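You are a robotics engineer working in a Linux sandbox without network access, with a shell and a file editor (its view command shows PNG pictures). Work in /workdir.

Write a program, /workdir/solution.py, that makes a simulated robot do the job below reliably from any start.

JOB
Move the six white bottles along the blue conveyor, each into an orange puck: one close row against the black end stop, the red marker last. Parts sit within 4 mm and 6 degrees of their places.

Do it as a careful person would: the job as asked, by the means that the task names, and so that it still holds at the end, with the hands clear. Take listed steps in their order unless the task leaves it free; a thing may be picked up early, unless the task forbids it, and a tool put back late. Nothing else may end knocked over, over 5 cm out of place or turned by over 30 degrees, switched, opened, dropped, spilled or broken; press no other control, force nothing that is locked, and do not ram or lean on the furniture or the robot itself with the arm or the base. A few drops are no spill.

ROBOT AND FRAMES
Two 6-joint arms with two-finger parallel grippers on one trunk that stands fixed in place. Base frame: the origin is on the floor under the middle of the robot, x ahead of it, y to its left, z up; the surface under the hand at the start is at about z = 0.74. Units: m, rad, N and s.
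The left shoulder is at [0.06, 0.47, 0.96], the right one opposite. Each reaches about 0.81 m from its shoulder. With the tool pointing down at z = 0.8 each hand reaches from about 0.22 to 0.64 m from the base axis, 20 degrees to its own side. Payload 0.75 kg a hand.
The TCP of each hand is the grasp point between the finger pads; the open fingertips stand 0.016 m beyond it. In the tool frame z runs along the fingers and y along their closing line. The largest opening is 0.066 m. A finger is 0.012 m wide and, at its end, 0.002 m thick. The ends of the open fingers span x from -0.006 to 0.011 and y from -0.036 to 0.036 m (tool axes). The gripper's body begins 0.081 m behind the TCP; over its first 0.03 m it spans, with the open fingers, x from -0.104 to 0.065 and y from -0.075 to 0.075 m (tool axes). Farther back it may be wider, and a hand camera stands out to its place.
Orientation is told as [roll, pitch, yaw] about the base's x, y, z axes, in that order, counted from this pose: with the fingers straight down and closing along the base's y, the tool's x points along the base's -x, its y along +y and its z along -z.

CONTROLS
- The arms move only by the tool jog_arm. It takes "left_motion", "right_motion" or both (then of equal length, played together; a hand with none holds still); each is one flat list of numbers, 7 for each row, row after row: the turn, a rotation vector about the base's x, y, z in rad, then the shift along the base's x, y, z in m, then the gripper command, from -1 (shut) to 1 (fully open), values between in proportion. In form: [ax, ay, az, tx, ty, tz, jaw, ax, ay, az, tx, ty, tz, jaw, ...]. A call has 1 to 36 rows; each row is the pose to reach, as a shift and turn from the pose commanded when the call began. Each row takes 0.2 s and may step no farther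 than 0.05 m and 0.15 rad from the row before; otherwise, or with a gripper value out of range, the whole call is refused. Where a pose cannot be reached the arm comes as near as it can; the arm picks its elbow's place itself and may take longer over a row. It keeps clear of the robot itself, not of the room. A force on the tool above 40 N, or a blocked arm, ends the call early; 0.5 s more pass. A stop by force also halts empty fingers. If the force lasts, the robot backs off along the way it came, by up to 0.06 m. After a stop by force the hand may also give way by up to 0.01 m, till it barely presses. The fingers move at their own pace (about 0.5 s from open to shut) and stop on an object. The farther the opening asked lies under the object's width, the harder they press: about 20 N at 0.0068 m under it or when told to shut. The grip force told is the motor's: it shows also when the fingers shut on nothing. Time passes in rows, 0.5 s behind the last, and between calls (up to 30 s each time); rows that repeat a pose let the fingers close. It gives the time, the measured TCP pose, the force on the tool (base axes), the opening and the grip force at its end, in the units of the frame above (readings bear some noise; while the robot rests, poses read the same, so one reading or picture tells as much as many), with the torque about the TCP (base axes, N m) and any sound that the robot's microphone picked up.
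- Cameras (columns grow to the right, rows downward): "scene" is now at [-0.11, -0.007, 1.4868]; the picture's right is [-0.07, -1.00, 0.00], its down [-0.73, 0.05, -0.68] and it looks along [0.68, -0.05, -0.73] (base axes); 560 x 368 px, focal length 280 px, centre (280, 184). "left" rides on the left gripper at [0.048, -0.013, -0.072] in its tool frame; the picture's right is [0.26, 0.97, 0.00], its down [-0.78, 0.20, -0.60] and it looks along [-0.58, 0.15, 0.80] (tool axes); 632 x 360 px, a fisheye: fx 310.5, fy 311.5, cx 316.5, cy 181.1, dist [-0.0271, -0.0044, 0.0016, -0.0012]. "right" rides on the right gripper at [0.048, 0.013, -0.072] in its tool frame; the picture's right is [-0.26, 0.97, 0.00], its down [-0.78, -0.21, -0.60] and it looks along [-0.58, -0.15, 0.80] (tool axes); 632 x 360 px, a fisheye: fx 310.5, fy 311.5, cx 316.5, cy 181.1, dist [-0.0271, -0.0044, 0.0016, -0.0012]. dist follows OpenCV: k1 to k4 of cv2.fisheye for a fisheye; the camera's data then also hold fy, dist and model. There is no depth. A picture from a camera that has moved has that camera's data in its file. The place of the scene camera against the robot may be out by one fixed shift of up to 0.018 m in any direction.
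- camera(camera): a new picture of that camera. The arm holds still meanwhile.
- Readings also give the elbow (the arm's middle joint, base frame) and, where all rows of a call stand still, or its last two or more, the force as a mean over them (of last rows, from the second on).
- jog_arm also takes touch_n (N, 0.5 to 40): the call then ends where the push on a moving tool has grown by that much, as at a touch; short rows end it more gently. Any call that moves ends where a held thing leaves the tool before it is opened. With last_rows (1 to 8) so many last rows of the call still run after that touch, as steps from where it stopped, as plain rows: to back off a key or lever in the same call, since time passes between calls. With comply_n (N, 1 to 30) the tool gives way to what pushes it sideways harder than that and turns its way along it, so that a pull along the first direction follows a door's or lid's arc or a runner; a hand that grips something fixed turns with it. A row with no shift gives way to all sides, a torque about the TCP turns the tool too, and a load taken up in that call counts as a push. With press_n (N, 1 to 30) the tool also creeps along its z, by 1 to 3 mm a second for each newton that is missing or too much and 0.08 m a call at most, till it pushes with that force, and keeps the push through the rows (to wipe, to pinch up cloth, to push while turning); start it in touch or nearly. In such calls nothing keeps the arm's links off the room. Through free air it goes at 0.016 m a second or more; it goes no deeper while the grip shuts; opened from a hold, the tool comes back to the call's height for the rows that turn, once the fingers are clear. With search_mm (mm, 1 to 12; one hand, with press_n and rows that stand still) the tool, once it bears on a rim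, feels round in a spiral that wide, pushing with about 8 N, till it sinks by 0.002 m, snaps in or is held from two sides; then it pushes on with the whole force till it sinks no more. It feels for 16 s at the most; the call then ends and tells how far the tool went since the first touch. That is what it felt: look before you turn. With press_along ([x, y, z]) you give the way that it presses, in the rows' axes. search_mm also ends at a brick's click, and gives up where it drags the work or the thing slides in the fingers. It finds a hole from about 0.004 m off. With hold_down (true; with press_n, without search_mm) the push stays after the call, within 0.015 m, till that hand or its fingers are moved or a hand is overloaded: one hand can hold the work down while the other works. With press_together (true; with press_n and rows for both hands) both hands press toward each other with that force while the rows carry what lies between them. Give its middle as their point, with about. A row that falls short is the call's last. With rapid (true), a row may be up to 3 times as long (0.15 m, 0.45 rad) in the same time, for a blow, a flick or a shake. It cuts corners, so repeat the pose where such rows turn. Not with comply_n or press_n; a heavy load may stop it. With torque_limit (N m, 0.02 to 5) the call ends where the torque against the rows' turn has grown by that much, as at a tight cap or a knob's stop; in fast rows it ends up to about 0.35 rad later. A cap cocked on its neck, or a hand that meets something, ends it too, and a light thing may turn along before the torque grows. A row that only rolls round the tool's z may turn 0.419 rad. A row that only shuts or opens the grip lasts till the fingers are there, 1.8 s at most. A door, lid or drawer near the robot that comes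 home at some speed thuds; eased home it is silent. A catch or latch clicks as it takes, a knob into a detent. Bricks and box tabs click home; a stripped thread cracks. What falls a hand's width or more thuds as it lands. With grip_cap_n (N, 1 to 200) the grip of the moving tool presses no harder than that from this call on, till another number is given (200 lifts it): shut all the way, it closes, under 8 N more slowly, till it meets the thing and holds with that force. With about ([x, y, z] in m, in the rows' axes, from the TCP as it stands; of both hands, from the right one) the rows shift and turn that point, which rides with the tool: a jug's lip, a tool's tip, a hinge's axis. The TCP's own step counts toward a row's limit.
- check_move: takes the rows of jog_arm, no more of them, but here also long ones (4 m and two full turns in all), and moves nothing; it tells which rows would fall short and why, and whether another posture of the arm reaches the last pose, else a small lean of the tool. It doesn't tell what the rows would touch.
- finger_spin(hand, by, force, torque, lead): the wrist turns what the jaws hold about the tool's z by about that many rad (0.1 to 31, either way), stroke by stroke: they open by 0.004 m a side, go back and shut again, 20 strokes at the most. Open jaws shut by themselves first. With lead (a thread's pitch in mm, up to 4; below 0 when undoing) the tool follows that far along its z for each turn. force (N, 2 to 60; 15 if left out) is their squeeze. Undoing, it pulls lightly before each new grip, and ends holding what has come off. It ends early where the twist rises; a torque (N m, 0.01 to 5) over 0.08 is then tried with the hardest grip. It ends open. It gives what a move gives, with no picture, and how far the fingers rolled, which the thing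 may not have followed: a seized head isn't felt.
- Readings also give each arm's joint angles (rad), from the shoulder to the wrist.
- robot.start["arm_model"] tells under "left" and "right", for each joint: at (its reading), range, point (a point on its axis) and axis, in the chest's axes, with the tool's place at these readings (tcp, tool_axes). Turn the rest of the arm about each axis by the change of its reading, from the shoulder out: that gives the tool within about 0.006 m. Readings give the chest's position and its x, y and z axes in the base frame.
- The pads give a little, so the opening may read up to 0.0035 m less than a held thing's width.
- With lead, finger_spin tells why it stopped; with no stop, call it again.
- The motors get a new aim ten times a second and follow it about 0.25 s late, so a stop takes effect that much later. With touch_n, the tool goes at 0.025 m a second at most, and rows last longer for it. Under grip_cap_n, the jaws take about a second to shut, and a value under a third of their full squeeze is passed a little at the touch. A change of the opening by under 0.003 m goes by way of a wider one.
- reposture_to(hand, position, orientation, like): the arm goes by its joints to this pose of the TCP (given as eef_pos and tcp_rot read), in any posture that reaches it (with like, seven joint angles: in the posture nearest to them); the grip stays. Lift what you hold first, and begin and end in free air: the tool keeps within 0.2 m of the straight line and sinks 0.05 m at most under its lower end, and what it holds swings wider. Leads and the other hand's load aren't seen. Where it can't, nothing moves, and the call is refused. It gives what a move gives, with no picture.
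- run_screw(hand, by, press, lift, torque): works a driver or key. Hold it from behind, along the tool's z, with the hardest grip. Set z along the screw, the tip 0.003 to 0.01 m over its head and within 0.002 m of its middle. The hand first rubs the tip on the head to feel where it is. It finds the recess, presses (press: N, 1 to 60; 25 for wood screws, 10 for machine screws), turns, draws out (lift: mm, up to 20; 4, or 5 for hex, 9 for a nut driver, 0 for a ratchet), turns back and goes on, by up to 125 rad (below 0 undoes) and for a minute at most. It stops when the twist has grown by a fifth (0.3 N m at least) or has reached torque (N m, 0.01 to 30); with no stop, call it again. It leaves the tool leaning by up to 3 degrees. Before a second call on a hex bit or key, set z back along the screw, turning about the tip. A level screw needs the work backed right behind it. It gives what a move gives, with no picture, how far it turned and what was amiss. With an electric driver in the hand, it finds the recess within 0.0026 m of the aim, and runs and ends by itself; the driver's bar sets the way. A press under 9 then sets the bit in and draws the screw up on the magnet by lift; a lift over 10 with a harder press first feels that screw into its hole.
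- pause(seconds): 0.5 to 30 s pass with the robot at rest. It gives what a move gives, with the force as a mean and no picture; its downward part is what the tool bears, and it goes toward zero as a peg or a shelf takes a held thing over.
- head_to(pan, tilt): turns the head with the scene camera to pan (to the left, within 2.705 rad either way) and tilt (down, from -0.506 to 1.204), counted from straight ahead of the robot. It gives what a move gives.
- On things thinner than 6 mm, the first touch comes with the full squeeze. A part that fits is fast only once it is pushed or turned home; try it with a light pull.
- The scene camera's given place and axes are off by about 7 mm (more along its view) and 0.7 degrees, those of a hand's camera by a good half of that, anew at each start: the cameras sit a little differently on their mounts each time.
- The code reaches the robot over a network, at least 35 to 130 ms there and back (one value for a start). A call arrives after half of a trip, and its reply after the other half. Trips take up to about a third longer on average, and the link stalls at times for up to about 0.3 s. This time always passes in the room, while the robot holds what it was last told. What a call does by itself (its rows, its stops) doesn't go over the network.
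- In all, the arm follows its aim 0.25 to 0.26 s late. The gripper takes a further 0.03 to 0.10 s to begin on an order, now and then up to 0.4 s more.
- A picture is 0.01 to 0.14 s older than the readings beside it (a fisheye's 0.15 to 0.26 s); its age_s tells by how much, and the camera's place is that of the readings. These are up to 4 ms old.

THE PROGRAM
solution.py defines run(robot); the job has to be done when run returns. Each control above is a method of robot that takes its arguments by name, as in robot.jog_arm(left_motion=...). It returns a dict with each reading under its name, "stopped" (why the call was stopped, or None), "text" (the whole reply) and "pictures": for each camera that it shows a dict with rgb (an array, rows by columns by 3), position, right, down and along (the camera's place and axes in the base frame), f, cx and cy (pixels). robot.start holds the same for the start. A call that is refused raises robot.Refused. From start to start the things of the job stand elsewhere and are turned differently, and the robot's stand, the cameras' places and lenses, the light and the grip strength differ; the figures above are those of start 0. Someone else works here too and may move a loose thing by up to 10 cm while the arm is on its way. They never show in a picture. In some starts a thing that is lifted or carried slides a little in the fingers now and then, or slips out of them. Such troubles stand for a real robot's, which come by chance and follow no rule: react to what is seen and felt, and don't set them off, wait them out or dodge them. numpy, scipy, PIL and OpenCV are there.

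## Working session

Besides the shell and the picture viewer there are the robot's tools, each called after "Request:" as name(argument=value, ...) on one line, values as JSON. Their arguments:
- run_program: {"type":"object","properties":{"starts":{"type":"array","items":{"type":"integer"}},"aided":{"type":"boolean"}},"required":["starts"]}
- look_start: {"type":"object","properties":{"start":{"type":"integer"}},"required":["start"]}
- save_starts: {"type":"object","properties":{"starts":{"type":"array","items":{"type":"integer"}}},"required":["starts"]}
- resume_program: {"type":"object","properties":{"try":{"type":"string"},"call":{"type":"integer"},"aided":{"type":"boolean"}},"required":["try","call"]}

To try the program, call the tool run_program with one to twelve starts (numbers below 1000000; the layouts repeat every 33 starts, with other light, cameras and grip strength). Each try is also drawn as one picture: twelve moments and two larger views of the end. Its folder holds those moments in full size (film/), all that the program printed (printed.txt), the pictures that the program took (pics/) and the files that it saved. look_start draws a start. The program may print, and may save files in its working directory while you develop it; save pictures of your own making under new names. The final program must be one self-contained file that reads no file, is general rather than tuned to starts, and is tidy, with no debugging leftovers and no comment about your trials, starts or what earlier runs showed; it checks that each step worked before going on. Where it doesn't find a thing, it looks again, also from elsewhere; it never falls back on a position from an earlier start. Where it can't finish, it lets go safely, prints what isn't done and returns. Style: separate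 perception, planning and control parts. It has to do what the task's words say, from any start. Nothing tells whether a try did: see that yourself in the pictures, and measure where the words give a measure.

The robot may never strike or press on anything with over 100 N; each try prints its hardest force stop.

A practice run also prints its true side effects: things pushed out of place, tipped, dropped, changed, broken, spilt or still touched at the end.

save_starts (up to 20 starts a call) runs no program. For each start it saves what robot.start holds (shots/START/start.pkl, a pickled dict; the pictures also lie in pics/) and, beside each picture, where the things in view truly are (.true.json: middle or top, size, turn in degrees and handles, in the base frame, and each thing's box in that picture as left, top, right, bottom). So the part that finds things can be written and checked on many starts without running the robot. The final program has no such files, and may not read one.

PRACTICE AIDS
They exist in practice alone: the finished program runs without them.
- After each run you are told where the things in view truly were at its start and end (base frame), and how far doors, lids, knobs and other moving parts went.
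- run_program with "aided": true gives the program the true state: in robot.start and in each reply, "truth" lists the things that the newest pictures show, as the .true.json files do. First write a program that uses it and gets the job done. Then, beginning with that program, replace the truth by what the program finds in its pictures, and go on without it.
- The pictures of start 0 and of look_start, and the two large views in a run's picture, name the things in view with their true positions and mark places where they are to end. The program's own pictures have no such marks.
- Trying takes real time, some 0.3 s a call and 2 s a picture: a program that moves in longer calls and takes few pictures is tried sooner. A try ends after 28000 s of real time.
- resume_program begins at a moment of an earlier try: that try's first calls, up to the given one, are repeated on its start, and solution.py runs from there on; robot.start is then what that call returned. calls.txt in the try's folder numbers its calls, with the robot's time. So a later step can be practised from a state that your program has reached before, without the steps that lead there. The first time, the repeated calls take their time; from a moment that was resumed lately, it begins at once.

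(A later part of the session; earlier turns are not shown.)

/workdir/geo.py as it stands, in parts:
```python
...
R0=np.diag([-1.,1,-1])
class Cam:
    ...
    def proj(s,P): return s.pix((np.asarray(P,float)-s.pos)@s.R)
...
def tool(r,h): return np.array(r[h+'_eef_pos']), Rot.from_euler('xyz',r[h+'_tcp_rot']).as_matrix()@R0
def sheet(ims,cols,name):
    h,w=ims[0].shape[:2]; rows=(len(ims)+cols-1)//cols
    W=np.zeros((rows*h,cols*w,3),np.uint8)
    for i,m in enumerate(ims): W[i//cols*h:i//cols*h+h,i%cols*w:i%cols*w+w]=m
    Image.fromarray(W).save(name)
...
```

View /workdir/v/a.png

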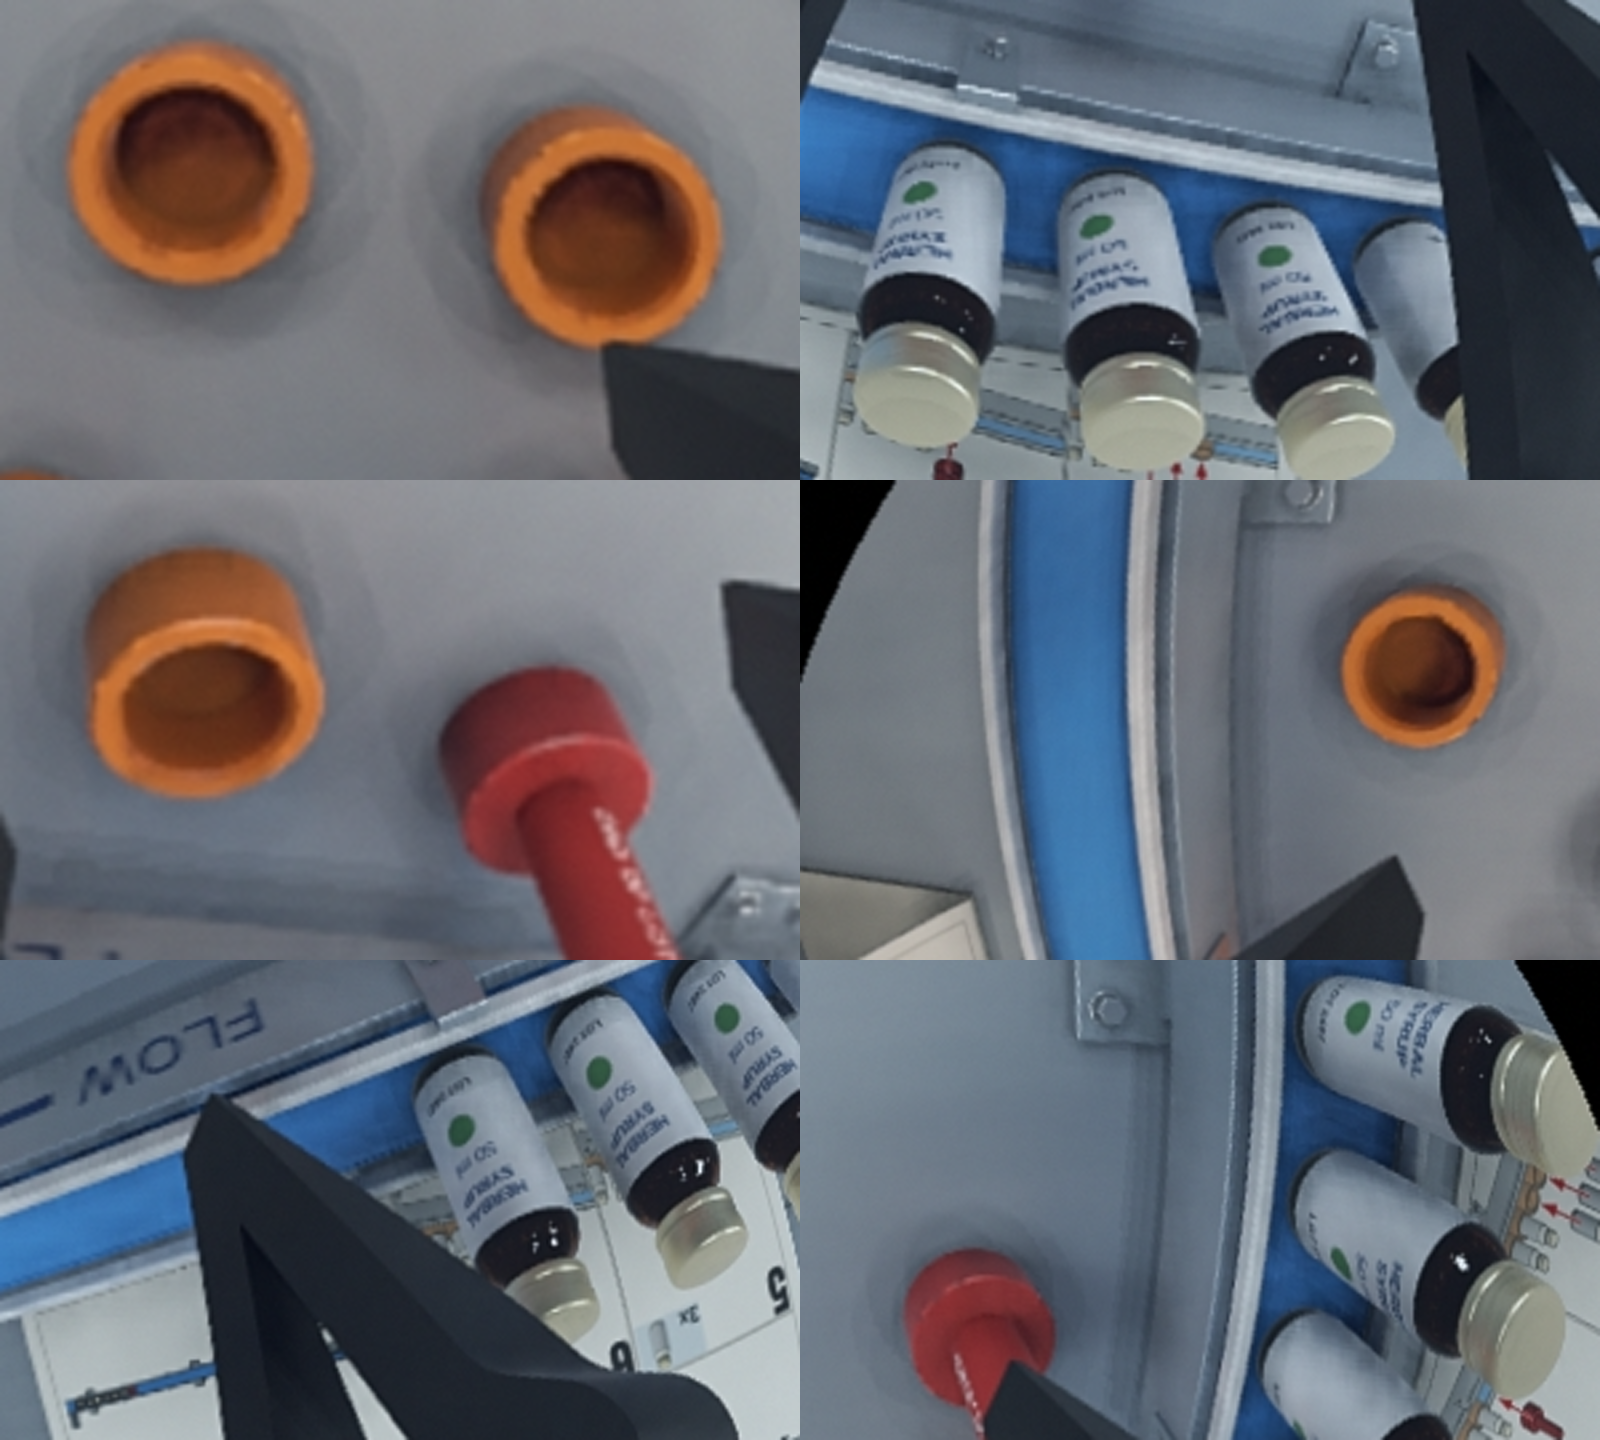

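```bash
cd /workdir; cat > an1.py <<'E'
from geo import *
from scipy.ndimage import map_coordinates, gaussian_filter, gaussian_filter1d
from scipy.optimize import least_squares
import sys
def cyl(c,r,z0,z1,eye,n=40):
    d=eye[:2]-np.array(c[:2]); D=np.linalg.norm(d); a0=np.arctan2(d[1],d[0])
    a=np.linspace(-np.pi,np.pi,n,endpoint=False)
    near=np.cos(a)*D>r
    N=np.stack([np.cos(a+a0),np.sin(a+a0),0*a],-1); T=np.stack([-N[:,1],N[:,0],0*a],-1)
    P=np.array([c[0],c[1],0])+r*N; P[:,2]=np.where(near,z0,z1)
    return P,T,N,near
def normals(cam,P,T,N):
    uv=cam.proj(P); t=cam.proj(P+1e-4*T)-uv; t/=np.linalg.norm(t,axis=1,keepdims=True)
    n=np.stack([t[:,1],-t[:,0]],-1); o=cam.proj(P+1e-4*N)-uv
    return uv,n*np.sign((n*o).sum(1))[:,None]
def search(ch,uv,n,R):
    s=np.arange(-R-4,R+4.01,.5); q=uv[:,None]+n[:,None]*s[None,:,None]
    v=map_coordinates(ch,[q[...,1],q[...,0]],order=1,mode='nearest')
    g=-gaussian_filter1d(v,2,axis=1,order=1)*2; g[:,:8]=0; g[:,-8:]=0
    k=g.argmax(1).clip(1,len(s)-2); i=np.arange(len(k)); a,b,c=g[i,k-1],g[i,k],g[i,k+1]
    off=s[k]+.5*np.clip(.5*(a-c)/np.minimum(a-2*b+c,-1e-9),-1,1)
    e=uv+n*off[:,None]
    h,w=ch.shape; ok=(e[:,0]>3)&(e[:,0]<w-4)&(e[:,1]>3)&(e[:,1]<h-4)
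    return e,b*ok
def fingermask(ims):
    m=np.max([i.max(2) for i in ims],0)<95
    return cv2.dilate(cv2.morphologyEx(m.astype(np.uint8),cv2.MORPH_CLOSE,np.ones((9,9))),np.ones((9,9)))>0
def pnp(cam,T,fm):
    f=cam.rgb.astype(float); ch=f[...,0]-f[...,2]
    p0,Rr=cam.pos.copy(),cam.R.copy(); x=np.zeros(6)
    def setx(x): cam.pos=p0+x[:3]; cam.R=Rot.from_rotvec(x[3:]).as_matrix()@Rr
    for R in (22,16,10,6,4,3,3):
        Ps,Es,Ns=[],[],[]
        for t in T:
            if 'puck' in t['name']: P,Tt,N,_=cyl(t['centre'],.025,.74,.768,cam.pos)
            elif 'marker' in t['name']:
                P,Tt,N,near=cyl(t['centre'],.025,.74,.768,cam.pos); P,Tt,N=P[near],Tt[near],N[near]
            else: continue
            if not len(P): continue
            uv,n=normals(cam,P,Tt,N); e,b=search(ch,uv,n,R)
            ok=b>8; ei=np.round(e).astype(int); ok[ok]&=~fm[ei[ok,1],ei[ok,0]]
            ok&=np.hypot(e[:,0]-cam.cx,e[:,1]-cam.cy)<315
            Ps.append(P[ok]);Es.append(e[ok]);Ns.append(n[ok])
        P,E,N=map(np.concatenate,(Ps,Es,Ns))
        def res(x):
            setx(x); return np.r_[((cam.proj(P)-E)*N).sum(1),x[:3]/.02,x[3:]/.1]
        s=least_squares(res,x,loss='soft_l1',f_scale=max(.5,R/6),x_scale=.01); x=s.x; r=res(x)
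    C=np.linalg.inv(s.jac.T@s.jac)
    return x,np.median(abs(r[:-6])),len(P),np.sqrt(np.diag(C)),E
if __name__=='__main__':
  np.set_printoptions(suppress=True,precision=1,linewidth=200)
  for run in sys.argv[1:]:
    L=pickle.load(open(f'runs/{run}/log.pkl','rb')); T=L[1]['p']['truth']; out=[]
    for h in ('right','left'):
        es=[e for e in L if e['kind']==h]; fm=fingermask([e['p']['pictures'][h]['rgb'] for e in es])
        for e in es:
            c=Cam(e['p']['pictures'][h]); p,R=tool(e['r'],h); pc=c.R.T@(p-c.pos)
            x,m,n,sd,E=pnp(c,T,fm); dp=c.pos+c.R@pc-p
            print(h[0],'q',np.array2string(np.array(e['r'][h+'_joint angles']),precision=2),'dTCP',dp*1000,'rot',np.degrees(x[3:]),'tool',np.degrees(R.T@x[3:]),'res %.2f n %d sd %.2f'%(m,n,np.degrees(sd[3:]).max()))
            out.append((h,e['r'],c,n,np.degrees(sd[3:]).max()))
    pickle.dump(out,open(f'runs/{run}/pnp.pkl','wb'))
E
python3 an1.py 004_start2 004_start7
```

```text
r q [0.83 0.34 0.   1.5  0.   1.32 0.83] dTCP [ 4.  -1.7  7.6] rot [-2.2  1.1  3.1] tool [ 2.2  1.  -3.1] res 0.39 n 191 sd 0.36
r q [0.83 0.38 0.   1.56 0.22 1.41 0.78] dTCP [ 3.6 -3.3  6.9] rot [-1.3  0.7  3.3] tool [ 2.2  0.6 -2.8] res 0.49 n 184 sd 0.26
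r q [0.62 0.78 0.   0.79 0.18 1.84 0.65] dTCP [ 2.  -1.9  5.8] rot [-1.4  0.4  2.8] tool [ 2.2  0.4 -2.2] res 0.65 n 177 sd 0.74
r q [0.83 0.57 0.   1.16 0.   1.45 0.  ] dTCP [ 3.3 -3.4  5.9] rot [-2.2  0.7  2.8] tool [ 1.1  2.1 -2.8] res 0.48 n 198 sd 0.26
r q [0.89 0.5  0.   1.31 0.   1.08 0.  ] dTCP [-2.7 -1.4  3.8] rot [-3.2 -1.   2.4] tool [ 2.   1.8 -3. ] res 0.48 n 99 sd 0.69
r q [ 0.58  0.23  0.    1.68  0.    1.26 -0.69] dTCP [ 2.4 -3.1  9.1] rot [-2.6  1.1  3.2] tool [-0.2  2.9 -3.2] res 0.48 n 195 sd 0.38
r q [ 0.58  0.23  0.    1.68 -0.    1.26 -1.39] dTCP [ 4.  -3.   9.4] rot [-2.9  1.   3.3] tool [-2.   2.4 -3.2] res 0.45 n 194 sd 0.32
r q [1.01 0.79 0.   0.74 0.   1.64 1.19] dTCP [ 2.9 -0.6  4.8] rot [-2.3  0.2  2.5] tool [ 2.3 -0.3 -2.5] res 0.49 n 158 sd 0.38
r q [1.06 0.66 0.   1.14 0.   0.99 0.5 ] dTCP [ 3.1 -1.9  4.1] rot [-3.   0.3  2.6] tool [ 1.6  2.3 -2.9] res 0.43 n 128 sd 0.42
r q [ 0.62 -0.09  0.    2.15 -0.    1.1  -0.79] dTCP [ 2.1 -6.2 11. ] rot [-2.6  1.2  3.3] tool [-0.7  2.8 -3.3] res 0.35 n 205 sd 0.21
r q [0.6  0.45 0.   1.11 0.11 1.77 0.6 ] dTCP [ 6.  -0.6  7.7] rot [-1.8  1.5  2.7] tool [ 2.3  1.5 -2.3] res 0.31 n 171 sd 0.91
l q [0.83 0.35 0.   1.5  0.   1.33 0.82] dTCP [ 7.1 12.2 -5.2] rot [0.9 1.  1.7] tool [-0.8  1.  -1.7] res 0.33 n 106 sd 0.52
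l q [0.83 0.38 0.   1.57 0.22 1.41 0.78] dTCP [2.6 6.1 1.1] rot [3.6 0.7 1.8] tool [-2.9  0.6 -2.8] res 0.40 n 123 sd 0.47
l q [0.62 0.78 0.   0.8  0.18 1.83 0.65] dTCP [-3.2  5.6 -3.1] rot [ 3.1 -0.2  3. ] tool [-2.  -0.1 -3.8] res 0.59 n 103 sd 0.60
l q [0.83 0.57 0.   1.16 0.01 1.45 0.  ] dTCP [ 3.1  6.7 -1.7] rot [ 2.5 -0.1  2.8] tool [-1.6  1.7 -2.8] res 0.50 n 121 sd 0.46
l q [0.89 0.5  0.   1.32 0.   1.07 0.  ] dTCP [ 0.5  4.  -2.3] rot [2.5 0.  2.4] tool [-2.1  2.  -1.9] res 0.38 n 137 sd 0.34
l q [ 0.58  0.23  0.    1.68  0.    1.26 -0.7 ] dTCP [1.5 6.1 2.1] rot [3.  0.2 2.6] tool [-0.6  2.9 -2.7] res 0.42 n 192 sd 0.37
l q [ 0.58  0.23  0.    1.68 -0.    1.26 -1.39] dTCP [ 4.5  4.3 -0.2] rot [3.  0.2 2.4] tool [ 1.4  2.6 -2.5] res 0.50 n 227 sd 0.25
l q [1.01 0.79 0.   0.75 0.   1.63 1.19] dTCP [ 3.1  5.2 -0.9] rot [2.1 0.1 3. ] tool [-2.1 -0.2 -3. ] res 0.41 n 174 sd 0.35
l q [1.06 0.66 0.   1.13 0.   1.   0.5 ] dTCP [ 1.1  6.  -5.1] rot [1.5 0.4 2.2] tool [-1.7  0.8 -2. ] res 0.66 n 194 sd 0.27
l q [ 0.62 -0.09  0.    2.15 -0.    1.1  -0.79] dTCP [3.3 8.  1. ] rot [2.8 0.4 2.2] tool [-0.   2.8 -2.2] res 0.42 n 212 sd 0.24
l q [0.6  0.45 0.   1.11 0.11 1.76 0.6 ] dTCP [163.7  37.3 -47.7] rot [-3.2 39.3  1.8] tool [ 3.8 39.3 -0.7] res 1.12 n 122 sd 0.73
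r q [ 0.83  0.34  0.    1.5  -0.    1.32  0.83] dTCP [-18.2   4.9   6.9] rot [ 4.1  2.2 -3.1] tool [-4.2  2.2  3. ] res 0.63 n 184 sd 0.57
r q [0.83 0.38 0.   1.56 0.21 1.41 0.78] dTCP [-9.8  5.7 14.5] rot [ 4.   3.6 -3.4] tool [-4.7  3.6  2. ] res 0.28 n 127 sd 0.37
r q [0.62 0.78 0.   0.79 0.18 1.84 0.65] dTCP [-11.7   2.5  11.2] rot [ 4.6  2.1 -2. ] tool [-5.   2.1  0.4] res 0.77 n 170 sd 0.84
r q [ 0.83  0.57  0.    1.16 -0.    1.45  0.  ] dTCP [-14.2  -2.9   7.5] rot [ 4.   2.1 -2.7] tool [-4.4 -1.6  2.5] res 0.49 n 135 sd 0.51
r q [0.89 0.5  0.   1.31 0.   1.07 0.  ] dTCP [-15.3  -6.4   4.7] rot [ 4.   1.5 -2.8] tool [-2.9 -2.1  3.6] res 0.47 n 119 sd 0.63
r q [ 0.58  0.23  0.    1.68 -0.    1.26 -0.7 ] dTCP [-10.7  -4.6   9.9] rot [ 4.   0.7 -3.4] tool [-1.9 -3.7  3.3] res 0.45 n 187 sd 0.40
r q [ 0.58  0.23  0.    1.68 -0.    1.26 -1.4 ] dTCP [-3.2 -4.5 10.2] rot [ 4.1  0.6 -3.4] tool [ 1.  -4.1  3.3] res 0.51 n 179 sd 0.35
r q [ 1.01  0.78  0.    0.76 -0.    1.62  1.19] dTCP [-15.1   2.5   8.8] rot [ 4.   4.2 -1.7] tool [-3.2  4.9  1.5] res 0.68 n 197 sd 0.45
r q [1.06 0.66 0.   1.13 0.   0.99 0.5 ] dTCP [-16.5  -7.7   4.4] rot [ 4.2  2.3 -2.4] tool [-3.8 -0.8  3.6] res 0.63 n 137 sd 0.61
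r q [ 0.62 -0.09  0.    2.15  0.    1.1  -0.8 ] dTCP [-9.  -2.2  7.6] rot [ 3.9  1.1 -4. ] tool [-1.7 -3.8  3.9] res 0.53 n 209 sd 0.24
r q [0.6  0.45 0.   1.11 0.11 1.77 0.6 ] dTCP [-12.6   4.4  10.4] rot [ 4.6  2.  -1.8] tool [-4.9  2.   0.7] res 0.54 n 194 sd 0.73
l q [ 0.83  0.34  0.    1.5  -0.    1.33  0.82] dTCP [ 3.4 -1.   4.3] rot [-1.3  2.8  3.6] tool [ 1.4  2.8 -3.5] res 0.34 n 107 sd 1.16
l q [0.83 0.38 0.   1.57 0.22 1.41 0.78] dTCP [-2.1  2.2  2.1] rot [-1.4  0.9  3.3] tool [ 2.3  1.  -2.7] res 0.48 n 115 sd 0.35
l q [0.62 0.78 0.   0.79 0.18 1.83 0.65] dTCP [-1.1  0.4  2.1] rot [-0.5  1.   3.1] tool [ 1.4  1.  -2.7] res 0.39 n 133 sd 0.83
l q [0.83 0.57 0.   1.16 0.   1.45 0.  ] dTCP [-0.5  2.5  0.9] rot [-2.1  0.6  3.3] tool [ 2.  -1.1 -3.2] res 0.56 n 168 sd 0.25
l q [ 0.89  0.5   0.    1.31 -0.    1.07  0.  ] dTCP [-1.6 -1.6  7. ] rot [-1.   1.4  3.8] tool [ 0.6  0.1 -4.1] res 0.31 n 84 sd 1.10
l q [ 0.58  0.23  0.    1.68 -0.    1.26 -0.69] dTCP [1.  0.5 3.5] rot [-1.4  0.3  3.8] tool [ 0.8 -1.3 -3.7] res 0.46 n 201 sd 0.48
l q [ 0.58  0.23  0.    1.68 -0.    1.26 -1.4 ] dTCP [ 1.6 -0.9  3.5] rot [-1.6 -0.1  3.6] tool [-0.7 -1.6 -3.6] res 0.52 n 226 sd 0.20
l q [ 1.02  0.79  0.    0.74 -0.    1.63  1.19] dTCP [-6.6  4.1 -0.5] rot [-2.1  0.2  2.6] tool [ 2.1  0.6 -2.5] res 0.58 n 116 sd 1.04
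l q [1.06 0.66 0.   1.14 0.   0.99 0.5 ] dTCP [-4.8  1.6  0. ] rot [-2.2  0.6  3.1] tool [ 1.2 -1.2 -3.5] res 0.72 n 163 sd 0.40
l q [ 0.62 -0.09  0.    2.15  0.    1.11 -0.8 ] dTCP [-2.3 -0.3  3. ] rot [-1.5 -0.3  4. ] tool [-0.  -1.6 -4. ] res 0.56 n 240 sd 0.21
l q [0.6  0.45 0.   1.11 0.11 1.77 0.6 ] dTCP [ 1.6 -0.   2.6] rot [-0.7  1.3  3.2] tool [ 1.3  1.4 -3. ] res 0.36 n 160 sd 0.81
```

```bash
cd /workdir; sed -i 's/return x,np.median(abs(r\[:-6\])),len(P),np.sqrt(np.diag(C)),E/return x,np.median(abs(r[:-6])),len(P),np.sqrt(np.diag(C)),s.jac.T@s.jac/; s/out.append((h,e\[.r.\],c,n,np.degrees(sd\[3:\]).max()))/out.append((h,e["r"],c,m,E,Cam(e["p"]["pictures"][h])))/' an1.py; python3 an1.py 004_start2 004_start7 >/dev/null
cat > an2.py <<'E'
from geo import *
from scipy.optimize import least_squares
import sys
np.set_printoptions(suppress=True,precision=1,linewidth=200)
def fk(m,q):
    R=np.eye(3); t=np.zeros(3); axes=[]; pts=[]
    for j in (0,1,3,4,5,6):
        a=np.array(m['axis'][j]); a/=np.linalg.norm(a); p=np.array(m['point'][j])
        axes.append(R@a); pts.append(R@p+t+[0,0,.96])
        Q=Rot.from_rotvec(a*(q[j]-m['at'][j])).as_matrix()
        t=t+R@(p-Q@p); R=R@Q
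    return R@np.array(m['tcp'])+t+[0,0,.96],R@np.array(m['tool_axes']).T,np.array(axes),np.array(pts)
for run in sys.argv[1:]:
    L=pickle.load(open(f'runs/{run}/log.pkl','rb')); D=pickle.load(open(f'runs/{run}/pnp.pkl','rb'))
    for h in ('right','left'):
        m=L[0]['r']['arm_model'][h]
        for name in ('joint','const','joint+const','field'):
            A=[];B=[];W=[]
            for hh,r,c,res,H,c0 in D:
                if hh!=h or res>1: continue
                p,R,ax,pt=fk(m,r[h+'_joint angles']); p,R=tool(r,h)
                y=np.r_[c.pos-c0.pos,Rot.from_matrix(c.R@c0.R.T).as_rotvec()]
                Jq=np.vstack([np.cross(ax,c0.pos-pt).T,ax.T])
                Jm=np.block([[R,np.zeros((3,3))],[np.zeros((3,3)),R]])
                Jc=np.vstack([np.hstack([np.eye(3),np.cross(np.eye(3),c0.pos-p).T]),np.hstack([np.zeros((3,3)),np.eye(3)])])
                dp=p-[.38,-.14 if h=='right' else .14,.95]
                J={'joint':[Jm,Jq],'const':[Jm,Jc],'joint+const':[Jm,Jq,Jc],'field':[Jm,Jc,Jc*dp[0]*5,Jc*dp[1]*5]}[name]
                A.append(np.hstack(J));B.append(y);W.append(np.linalg.cholesky(H).T)
            n=A[0].shape[1]; pri=np.r_[[.003]*3,[.005]*3,[.05]*(n-6)]
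            x=np.linalg.lstsq(np.vstack([w@a for w,a in zip(W,A)]+[np.diag(1/pri)]),np.concatenate([w@b for w,b in zip(W,B)]+[np.zeros(n)]),rcond=None)[0]
            chi=[np.linalg.norm(w@(a@x-b)) for w,a,b in zip(W,A,B)]
            print(run,h,name,'chi',np.array(chi),'\n    mount',x[:3]*1000,np.degrees(x[3:6]),'par(mrad/mm)',x[6:]*1000)
E
python3 an2.py 004_start2 004_start7
```

```text
004_start2 right joint chi [5.4 4.8 4.4 3.5 4.  4.5 5.6 6.  4.2 8.5 5.9] 
    mount [-1.9 -0.7 -8.9] [-0.2  0.8 -0. ] par(mrad/mm) [  4.9   8.6  -5.7 -27.6  17.2 -41.5]
004_start2 right const chi [ 2.9  4.7  6.8 11.8  6.5  5.4  6.7 10.2  6.4  7.3  6.8] 
    mount [ 0.6 -1.2 -2.8] [-0.3  0.2 -2.1] par(mrad/mm) [  3.7  -4.    3.7 -36.9  10.5  17.6]
004_start2 right joint+const chi [1.6 2.4 2.6 2.9 2.5 3.3 3.2 2.5 2.  4.6 2.3] 
    mount [ 1.1 -0.3 -5.9] [-0.2  0.2 -0. ] par(mrad/mm) [  8.8   8.5   3.5 -25.9  12.7 -39.1   6.1   1.1   5.8  -5.3  10.3  -0.3]
004_start2 right field chi [3.7 5.7 2.7 5.6 2.9 2.1 4.1 3.5 3.1 5.  4.2] 
    mount [ 1.2 -0.6 -2.7] [-0.3  0.3 -1.4] par(mrad/mm) [  3.7  -2.4   4.1 -41.2   4.5  28.3  -2.7   1.1  -0.5   3.   -9.   -7.5  -0.3   0.2  -3.3  -4.  -13.6  -7.6]
004_start2 left joint chi [4.  4.2 6.3 3.3 4.2 5.1 2.8 5.5 2.8 5.9] 
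    mount [-0.   2.5 -1.5] [ 0.2  0.6 -0.1] par(mrad/mm) [  5.8   8.6  -4.3 -34.2  16.3  58. ]
004_start2 left const chi [ 3.9  7.7 11.   9.5  6.   4.6  6.4 16.   8.2  5.9] 
    mount [-0.2 -1.7  3.5] [ 0.2  0.2 -2.9] par(mrad/mm) [ 2.4  6.   1.  39.5 -3.1 -9.2]
004_start2 left joint+const chi [3.2 2.3 3.7 2.1 4.  3.5 1.4 2.9 1.6 2.2] 
    mount [ 2.2  2.7 -0.1] [ 0.2  0.2 -0.1] par(mrad/mm) [ 12.5   4.4   5.  -35.   18.3  61.9   6.1  -1.2   2.3   0.7   1.8   1.9]
004_start2 left field chi [3.8 4.9 5.  6.5 6.3 1.5 2.7 8.5 5.5 2. ] 
    mount [ 0.5 -2.2  2.7] [ 0.2  0.3 -4. ] par(mrad/mm) [  1.5   4.    2.2  44.4 -10.7 -23.6  -2.3  -3.2   2.5   7.6   1.9  12.    1.2  -0.    4.4   2.9  22.   -5.1]
004_start7 right joint chi [ 4.2  6.6  8.   2.1  4.6  6.7  5.9 11.9  6.6  8.7  4.9] 
    mount [12.1 -0.9 -2.5] [-0.1 -0.2  0.1] par(mrad/mm) [-18.8 -11.6   2.5  83.   -7.5   9.5]
004_start7 right const chi [ 4.2 11.1 14.3 14.7  9.4 12.7 11.1 26.5  7.9 15.9 22.1] 
    mount [ 12.6  -3.2 -16.7] [ 0.3  0.1 -0.9] par(mrad/mm) [ -6.1   6.6  -9.8  78.9  35.6 -64.7]
004_start7 right joint+const chi [1.1 3.6 1.9 3.3 2.4 3.4 4.1 4.2 3.9 3.9 2.6] 
    mount [ 8.3  0.3 -4.5] [0.1 0.4 0. ] par(mrad/mm) [-24.1  -1.4 -12.6  80.8 -15.4   0.1  -8.6  -4.4  -1.2   1.5   2.5  -6. ]
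004_start7 right field chi [ 6.9  8.3  5.5  8.5  6.5  7.7  7.1 11.6  8.2  6.1 12.3] 
    mount [11.1 -0.6 -8.9] [ 0.4  0.  -1.5] par(mrad/mm) [ -2.8   3.   -0.9  80.2  52.9 -72.2   5.8  -4.5  -2.   13.7   3.6  34.4   2.6  -4.3   4.3   2.8  39.6  15. ]
004_start7 left joint chi [5.9 9.  8.8 4.  5.2 4.7 2.8 5.  4.7 6.5 6.9] 
    mount [3.9 1.8 3.1] [-0.2 -0.4 -0.1] par(mrad/mm) [-2.6 -6.8 -2.9 24.3 -1.4 51. ]
004_start7 left const chi [4.6 7.8 7.4 7.8 5.5 6.  3.9 9.7 7.3 4.9 6.9] 
    mount [ 2.3  0.1 -1.6] [-0.3 -0.1 -3. ] par(mrad/mm) [ -1.5  -3.5  -0.2 -29.8   8.4   9.2]
004_start7 left joint+const chi [2.7 4.2 2.3 2.7 3.8 2.8 1.9 4.2 4.4 3.4 2.4] 
    mount [ 2.6  1.8 -0.3] [-0.3 -0.2 -0. ] par(mrad/mm) [ -9.6   0.2 -10.1  18.8 -13.9  43.1  -6.4   0.6  -1.3   0.4  14.6   3.5]
004_start7 left field chi [5.6 4.4 2.9 3.5 4.3 4.2 3.9 4.3 2.5 3.9 2.2] 
    mount [ 2.   1.  -1.5] [-0.4 -0.2 -1.7] par(mrad/mm) [ -1.9  -2.8  -0.  -28.9  14.1  30.    1.6   2.   -0.4   4.6  -2.7  -7.7   0.1   0.5  -1.8   2.3 -10.8   6.1]
```

```bash
cd /workdir; cat > solution.py <<'E'
import numpy as np, pickle
from scipy.spatial.transform import Rotation as Rot
def run(robot):
    log=[dict(kind='start',r=robot.start)]; mv=[]
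    cmd={}
    def go(hand,pos,tilt,az,spin=0,pause=True):
        R=Rot.from_euler('z',az)*Rot.from_euler('y',-tilt)*Rot.from_euler('z',spin)
        try:
            r=robot.reposture_to(hand=hand,position=list(map(float,pos)),orientation=list(map(float,R.as_euler('xyz'))))
        except robot.Refused as e:
            print('refused',pos,e); return None
        cmd[hand]=[np.array(pos,float),R]
        if pause: r=robot.pause(seconds=0.6)
        return r
    def jog(hand,d,n=1,hold=0,jaw=1):
        rows=[]
        for i in range(n+hold): rows+=[0,0,0,*(np.array(d)*min(1,(i+1)/n)),jaw]
        r=robot.jog_arm(**{hand+'_motion':[float(x) for x in rows]})
        cmd[hand][0]=cmd[hand][0]+d
        mv.append((hand,cmd[hand][0].copy(),cmd[hand][1].as_matrix(),{k:v for k,v in r.items() if k not in('pictures','truth')}))
        return r
    def shot(hand,r):
        if r is None: return
        p=robot.camera(camera=hand)
        log.append(dict(kind=hand,r=r,p=p))
    go('left',[0.3,0.55,1.1],0,0)
    go('right',[0.3,-0.55,1.1],0,0)
    shot('scene',robot.pause(seconds=0.5))
    h='right'
    for pos,tilt,az,spin in [((0.36,-0.14,0.95),0,0,0),((0.4,-0.25,0.95),0,0.57,1.4),((0.35,0.05,0.93),0.4,1.06,-0.5),((0.3,-0.3,0.93),0.0,0.6,0.8),((0.4,-0.2,0.9),0.2,0,0),
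          ((0.5,-0.25,0.88),0,0,0),((0.52,-0.25,0.95),-0.2,0,0),((0.565,-0.3,0.88),0,-1.57,0),((0.53,-0.33,0.87),0,-1.57,0),((0.6,-0.3,0.88),0,-1.57,0),((0.50,-0.3,0.85),0.4,-0.5,0),((0.565,-0.2,0.9),0.3,1.0,0),((0.58,-0.33,0.88),0,-0.3,0)]:
        shot(h,go(h,pos,tilt,az,spin))
    go(h,(0.45,-0.45,0.95),0,0)
    for j in (1,0.5,0,-0.5,-1):
        r=jog(h,np.zeros(3),1,3,j); p=robot.camera(camera=h); log.append(dict(kind='fingers',r=r,p=p))
    rng=np.random.default_rng(0)
    for pos,tilt,az in [((0.565,-0.3,0.92),0,0),((0.6,-0.05,0.92),0.8,0.65)]:
        go(h,pos,tilt,az)
        for ax in range(3):
            for s in [1]*5+[-1]*9+[1]*4:
                d=np.zeros(3); d[ax]=s*0.001; jog(h,d,1,0)
        for k in range(10):
            d=rng.normal(size=3)*0.01; jog(h,d,2,0); jog(h,0*d,1,0); jog(h,-d,2,2)
    pickle.dump(log,open('log.pkl','wb')); pickle.dump(mv,open('mv.pkl','wb'))
E
```

```text
(no output)
```

Request:
run_program(starts=[2], aided=true)

```text
start 2: the program ran to its end; ended at 230 s after 229 calls; force stops 0; side effects: none; picture: runs/005_start2/film.png
truly, at the start (base frame, m): orange puck middle [0.362, -0.166, 0.754], turned 90.0 degrees; white bottle middle [0.567, 0.135, 0.85], turned -62.0 degrees; orange puck middle [0.46, -0.232, 0.754], turned -97.0 degrees; white bottle middle [0.564, 0.187, 0.85], turned -53.0 degrees; orange puck middle [0.488, -0.094, 0.754], turned -100.0 degrees; white bottle middle [0.566, 0.239, 0.85], turned -60.0 degrees; orange puck middle [0.39, -0.081, 0.754], turned -156.0 degrees; white bottle middle [0.564, 0.291, 0.85], turned -112.0 degrees; orange puck middle [0.31, 0.022, 0.754], turned 9.0 degrees; white bottle middle [0.565, 0.343, 0.85], turned -90.0 degrees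; orange puck middle [0.451, 0.08, 0.754], turned -60.0 degrees; white bottle middle [0.567, 0.395, 0.85], turned -61.0 degrees; red lot marker middle [0.463, 0.175, 0.788], turned -6.0 degrees
truly, at the end (base frame, m): orange puck middle [0.362, -0.166, 0.754], turned 90.0 degrees; white bottle middle [0.567, 0.135, 0.85], turned -62.0 degrees; orange puck middle [0.46, -0.232, 0.754], turned -97.0 degrees; white bottle middle [0.564, 0.187, 0.85], turned -53.0 degrees; orange puck middle [0.488, -0.094, 0.754], turned -100.0 degrees; white bottle middle [0.566, 0.239, 0.85], turned -60.0 degrees; orange puck middle [0.39, -0.081, 0.754], turned -156.0 degrees; white bottle middle [0.564, 0.291, 0.85], turned -112.0 degrees; orange puck middle [0.31, 0.022, 0.754], turned 9.0 degrees; white bottle middle [0.565, 0.343, 0.85], turned -90.0 degrees; orange puck middle [0.451, 0.08, 0.754], turned -60.0 degrees; white bottle middle [0.567, 0.395, 0.85], turned -61.0 degrees; red lot marker middle [0.463, 0.175, 0.788], turned -6.0 degrees; leaflet middle [0.782, 0.102, 0.873], turned -90.0 degrees
```

```bash
cd /workdir; cat runs/005_start2/printed.txt; python3 -c "
import matplotlib; print(matplotlib.__version__)"; python3 -c "
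from geo import *
np.set_printoptions(suppress=True,precision=1,linewidth=200)
M=pickle.load(open('runs/005_start2/mv.pkl','rb'))
print([m[3]['right_opening'] for m in M[:5]])
M=M[5:]
for blk in (0,84):
  base=M[blk][1]-[.001,0,0]
  for ax in range(3):
    S=M[blk+18*ax:blk+18*ax+18]
    print('cmd',np.array([(m[1]-base)[ax]*1000 for m in S]))
    for k in range(3): print('   ',k,np.array([(np.array(m[3]['right_eef_pos'])-base)[k]*1000 for m in S]))
  for k in range(0,30,3):
    S=M[blk+54+k:blk+57+k]
    print((S[0][1]-base)*1000,*[(np.array(m[3]['right_eef_pos'])-m[1])*1000 for m in S], np.degrees(Rot.from_matrix(tool(S[1][3],'right')[1]@S[1][2].T@R0.T@R0).as_rotvec()) if 0 else '', S[1][3]['right_wrist_force'], round(S[1][3]['time_s']-S[0][3]['time_s'],1))
L=pickle.load(open('runs/005_start2/log.pkl','rb'))
ims=[e['p']['pictures']['right']['rgb'] for e in L[2:]]
sheet([ims[i] for i in (5,7,8,9,10,12,13,15,17)],3,'v/a.png')
"
```

```text
[0.0657, 0.05, 0.033, 0.0173, 0.0]
cmd [ 1.  2.  3.  4.  5.  4.  3.  2.  1.  0. -1. -2. -3. -4. -3. -2. -1.  0.]
    0 [-2.3 -2.2 -1.3 -0.4  1.1  1.7  1.9  0.1 -0.7 -2.3 -3.6 -4.3 -5.4 -6.  -6.1 -6.1 -5.7 -3.9]
    1 [-1.7 -1.7 -1.  -1.2 -0.6 -0.4 -0.3 -1.  -1.2 -1.9 -2.3 -2.4 -2.7 -2.9 -2.8 -2.8 -2.6 -1.8]
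    2 [ -9.5  -9.5  -9.7  -9.6  -9.3  -9.3  -9.5 -13.2 -14.6 -18.3 -20.2 -21.  -20.7 -20.6 -20.5 -20.4 -19.2 -15.3]
cmd [ 1.  2.  3.  4.  5.  4.  3.  2.  1.  0. -1. -2. -3. -4. -3. -2. -1.  0.]
    0 [-3.8 -3.7 -2.5 -2.7 -3.  -2.9 -2.9 -2.9 -2.5 -2.9 -2.9 -3.1 -2.9 -3.5 -3.5 -3.6 -3.6 -3.7]
    1 [-1.7 -1.7 -1.4  0.   0.9  1.   1.   1.   1.1  1.1  1.1  0.3 -1.5 -2.2 -2.3 -2.4 -2.4 -2.4]
    2 [-15.2 -15.1 -13.  -11.9 -12.1 -12.1 -12.1 -12.1 -12.1 -13.  -13.1 -14.5 -14.5 -16.2 -16.1 -16.  -15.9 -15.2]
cmd [ 1.  2.  3.  4.  5.  4.  3.  2.  1.  0. -1. -2. -3. -4. -3. -2. -1.  0.]
    0 [-3.9 -4.1 -4.3 -4.2 -4.  -3.9 -3.8 -3.2 -2.6 -2.6 -2.1 -1.1 -1.1 -2.  -2.3 -2.4 -2.7 -3.4]
    1 [-2.5 -2.5 -2.3 -2.2 -2.3 -2.3 -2.2 -2.1 -1.7 -1.7 -1.5 -1.2 -1.2 -1.5 -1.6 -1.4 -1.5 -1.8]
    2 [-15.  -14.4 -13.6 -13.4 -12.3 -12.2 -12.  -12.4 -12.4 -12.4 -12.4 -12.4 -12.8 -14.7 -14.8 -14.6 -14.6 -14.6]
[ 1.3 -1.3  6.4] [ -4.6  -0.7 -15.4] [ -4.6  -0.7 -15.3] [ -1.8  -1.4 -11.8]  [-6.4, -3.5, -2.1] 0.8
[ 1.  -5.4  3.6] [ -2.9   2.3 -15.3] [ -2.9   2.2 -15.3] [ -1.4  -2.9 -11.9]  [2.7, 2.1, -0.5] 0.8
[13.   9.5 -7. ] [-3.6 -3.9 -9.8] [ -3.3  -3.7 -10. ] [ -3.7   1.  -20.5]  [-11.2, -4.6, -0.1] 0.9
[-12.7  -6.2   0.4] [ -3.3   1.3 -19.8] [ -3.5   1.1 -20. ] [-4.  -0.9 -9.9]  [11.4, 4.6, -0.8] 0.8
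[-23.3  -2.2 -12.5] [ -1.7  -3.2 -18.5] [ -2.1  -3.3 -18.9] [ -5.6   1.4 -10.1]  [11.5, 3.3, -0.3] 0.9
[-7.3 -5.4 -3.2] [ -3.1   1.9 -20.5] [ -3.2   1.8 -20.3] [-4.1 -1.6 -9.6]  [11.6, 5.1, 1.1] 0.8
[ 4.1 10.4 -1.3] [ -3.5  -3.3 -10.2] [-3.3 -3.2 -9.9] [ -3.3   0.5 -20.4]  [-10.9, -4.1, -1.0] 0.9
[13.7 -6.7  3.5] [ -5.3   0.2 -10.4] [ -5.1   0.2 -10.1] [ -2.2  -3.  -20.9]  [-11.3, -3.4, -1.4] 0.9
[ 9.   0.9 -7.4] [ -3.9  -1.5 -10.2] [ -3.7  -1.5 -10.1] [ -1.5  -2.6 -20.7]  [-10.9, -3.5, -0.5] 0.9
[-9.2 -4.6  2.2] [ -1.6  -1.2 -19.7] [ -2.5  -1.1 -20. ] [-3.1 -2.9 -9.9]  [13.2, 3.6, -0.8] 0.9
cmd [ 1.  2.  3.  4.  5.  4.  3.  2.  1.  0. -1. -2. -3. -4. -3. -2. -1.  0.]
    0 [-2.5 -2.6 -2.2 -2.3 -1.1 -1.  -0.9 -1.3 -1.5 -2.5 -3.6 -3.7 -4.6 -5.6 -5.7 -5.7 -5.6 -4.5]
    1 [-1.1 -1.5 -1.1 -0.8  0.   0.   0.  -0.5 -0.6 -2.1 -3.  -2.9 -4.1 -5.1 -5.  -5.  -4.6 -3.5]
    2 [-12.7 -15.  -15.4 -14.7 -15.5 -15.4 -15.5 -17.  -18.  -21.3 -24.2 -25.  -27.6 -30.  -29.7 -29.5 -28.3 -25. ]
cmd [ 1.  2.  3.  4.  5.  4.  3.  2.  1.  0. -1. -2. -3. -4. -3. -2. -1.  0.]
    0 [-3.8 -3.4 -3.1 -2.  -2.3 -2.3 -2.  -2.2 -2.2 -3.4 -4.1 -4.5 -5.  -5.2 -5.7 -5.7 -5.6 -4.6]
    1 [-2.8 -2.6 -2.3 -1.9 -0.6 -0.5 -0.3 -0.1  0.1 -0.7 -1.  -1.1 -2.5 -2.6 -3.3 -3.5 -3.7 -2.8]
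    2 [-22.8 -21.9 -20.8 -18.2 -16.9 -16.8 -16.5 -16.6 -16.5 -19.9 -21.9 -22.6 -25.  -26.  -27.1 -27.  -26.9 -23.8]
cmd [ 1.  2.  3.  4.  5.  4.  3.  2.  1.  0. -1. -2. -3. -4. -3. -2. -1.  0.]
    0 [-4.5 -4.8 -4.3 -4.3 -4.5 -4.4 -4.  -3.8 -3.7 -3.1 -2.8 -2.6 -2.6 -2.5 -2.6 -2.6 -2.8 -3.2]
    1 [-2.9 -3.1 -3.  -3.  -3.2 -3.1 -2.8 -2.7 -2.6 -2.2 -2.  -1.9 -1.7 -1.6 -1.6 -1.6 -1.9 -2.2]
    2 [-23.7 -23.8 -22.2 -21.9 -22.  -21.8 -21.2 -20.8 -20.7 -19.9 -19.6 -19.4 -19.4 -19.7 -19.8 -19.9 -20.1 -20.7]
[-10.1  -2.1  -1.6] [ -1.3  -4.6 -30. ] [ -1.6  -4.4 -30.1] [ -6.1  -0.9 -15.3]  [10.2, 7.6, -3.0] 0.8
[5.4 2.1 3.6] [ -6.2  -0.  -16.3] [ -6.   -0.  -16.2] [ -3.7  -0.7 -24.1]  [-8.9, -6.0, 0.0] 1.1
[-6.5 -1.3  7.8] [ -1.1  -3.9 -30. ] [ -1.2  -3.9 -29.9] [ -5.2  -2.2 -15.4]  [11.1, 6.9, -2.0] 0.9
[ 14.9 -12.6  15.1] [ -4.2  -2.  -14.8] [ -4.2  -1.9 -14.7] [ -1.7  -2.  -12.4]  [-10.6, -7.4, 0.1] 0.8
[13.5  7.8  2.6] [ -5.6  -2.1 -15.8] [ -5.3  -2.  -15.5] [ -3.3  -3.2 -30.7]  [-11.0, -8.0, 0.1] 0.9
[-3.1 14.6 19.6] [ -2.5  -5.3 -27.8] [ -2.3  -5.4 -27.3] [ -3.6  -1.4 -27.8]  [-2.8, -3.9, -2.5] 0.9
[18.  13.2  3.6] [ -5.   -1.1 -15.3] [ -4.3  -1.  -15. ] [ -3.5  -0.8 -30.5]  [-11.2, -8.9, -0.7] 0.9
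[-12.1  -0.    6.6] [ -1.   -4.2 -29.6] [ -1.2  -4.2 -29.7] [ -5.7  -1.5 -14.9]  [10.6, 7.5, -1.9] 0.9
[-12.9   4.    4.3] [ -1.6  -5.  -30.1] [ -1.3  -5.  -29.6] [ -5.6  -0.8 -14.4]  [11.0, 7.6, -1.0] 0.8
[  7.  -11.8  -6.6] [-2.8  0.3 -9.8] [ -3.6  -0.3 -11.8] [ -2.9  -4.2 -16.7]  [1.2, 2.7, 1.8] 0.9Traceback (most recent call last):
  File "<string>", line 2, in <module>
    import matplotlib; print(matplotlib.__version__)
    ^^^^^^^^^^^^^^^^^
ModuleNotFoundError: No module named 'matplotlib'
```

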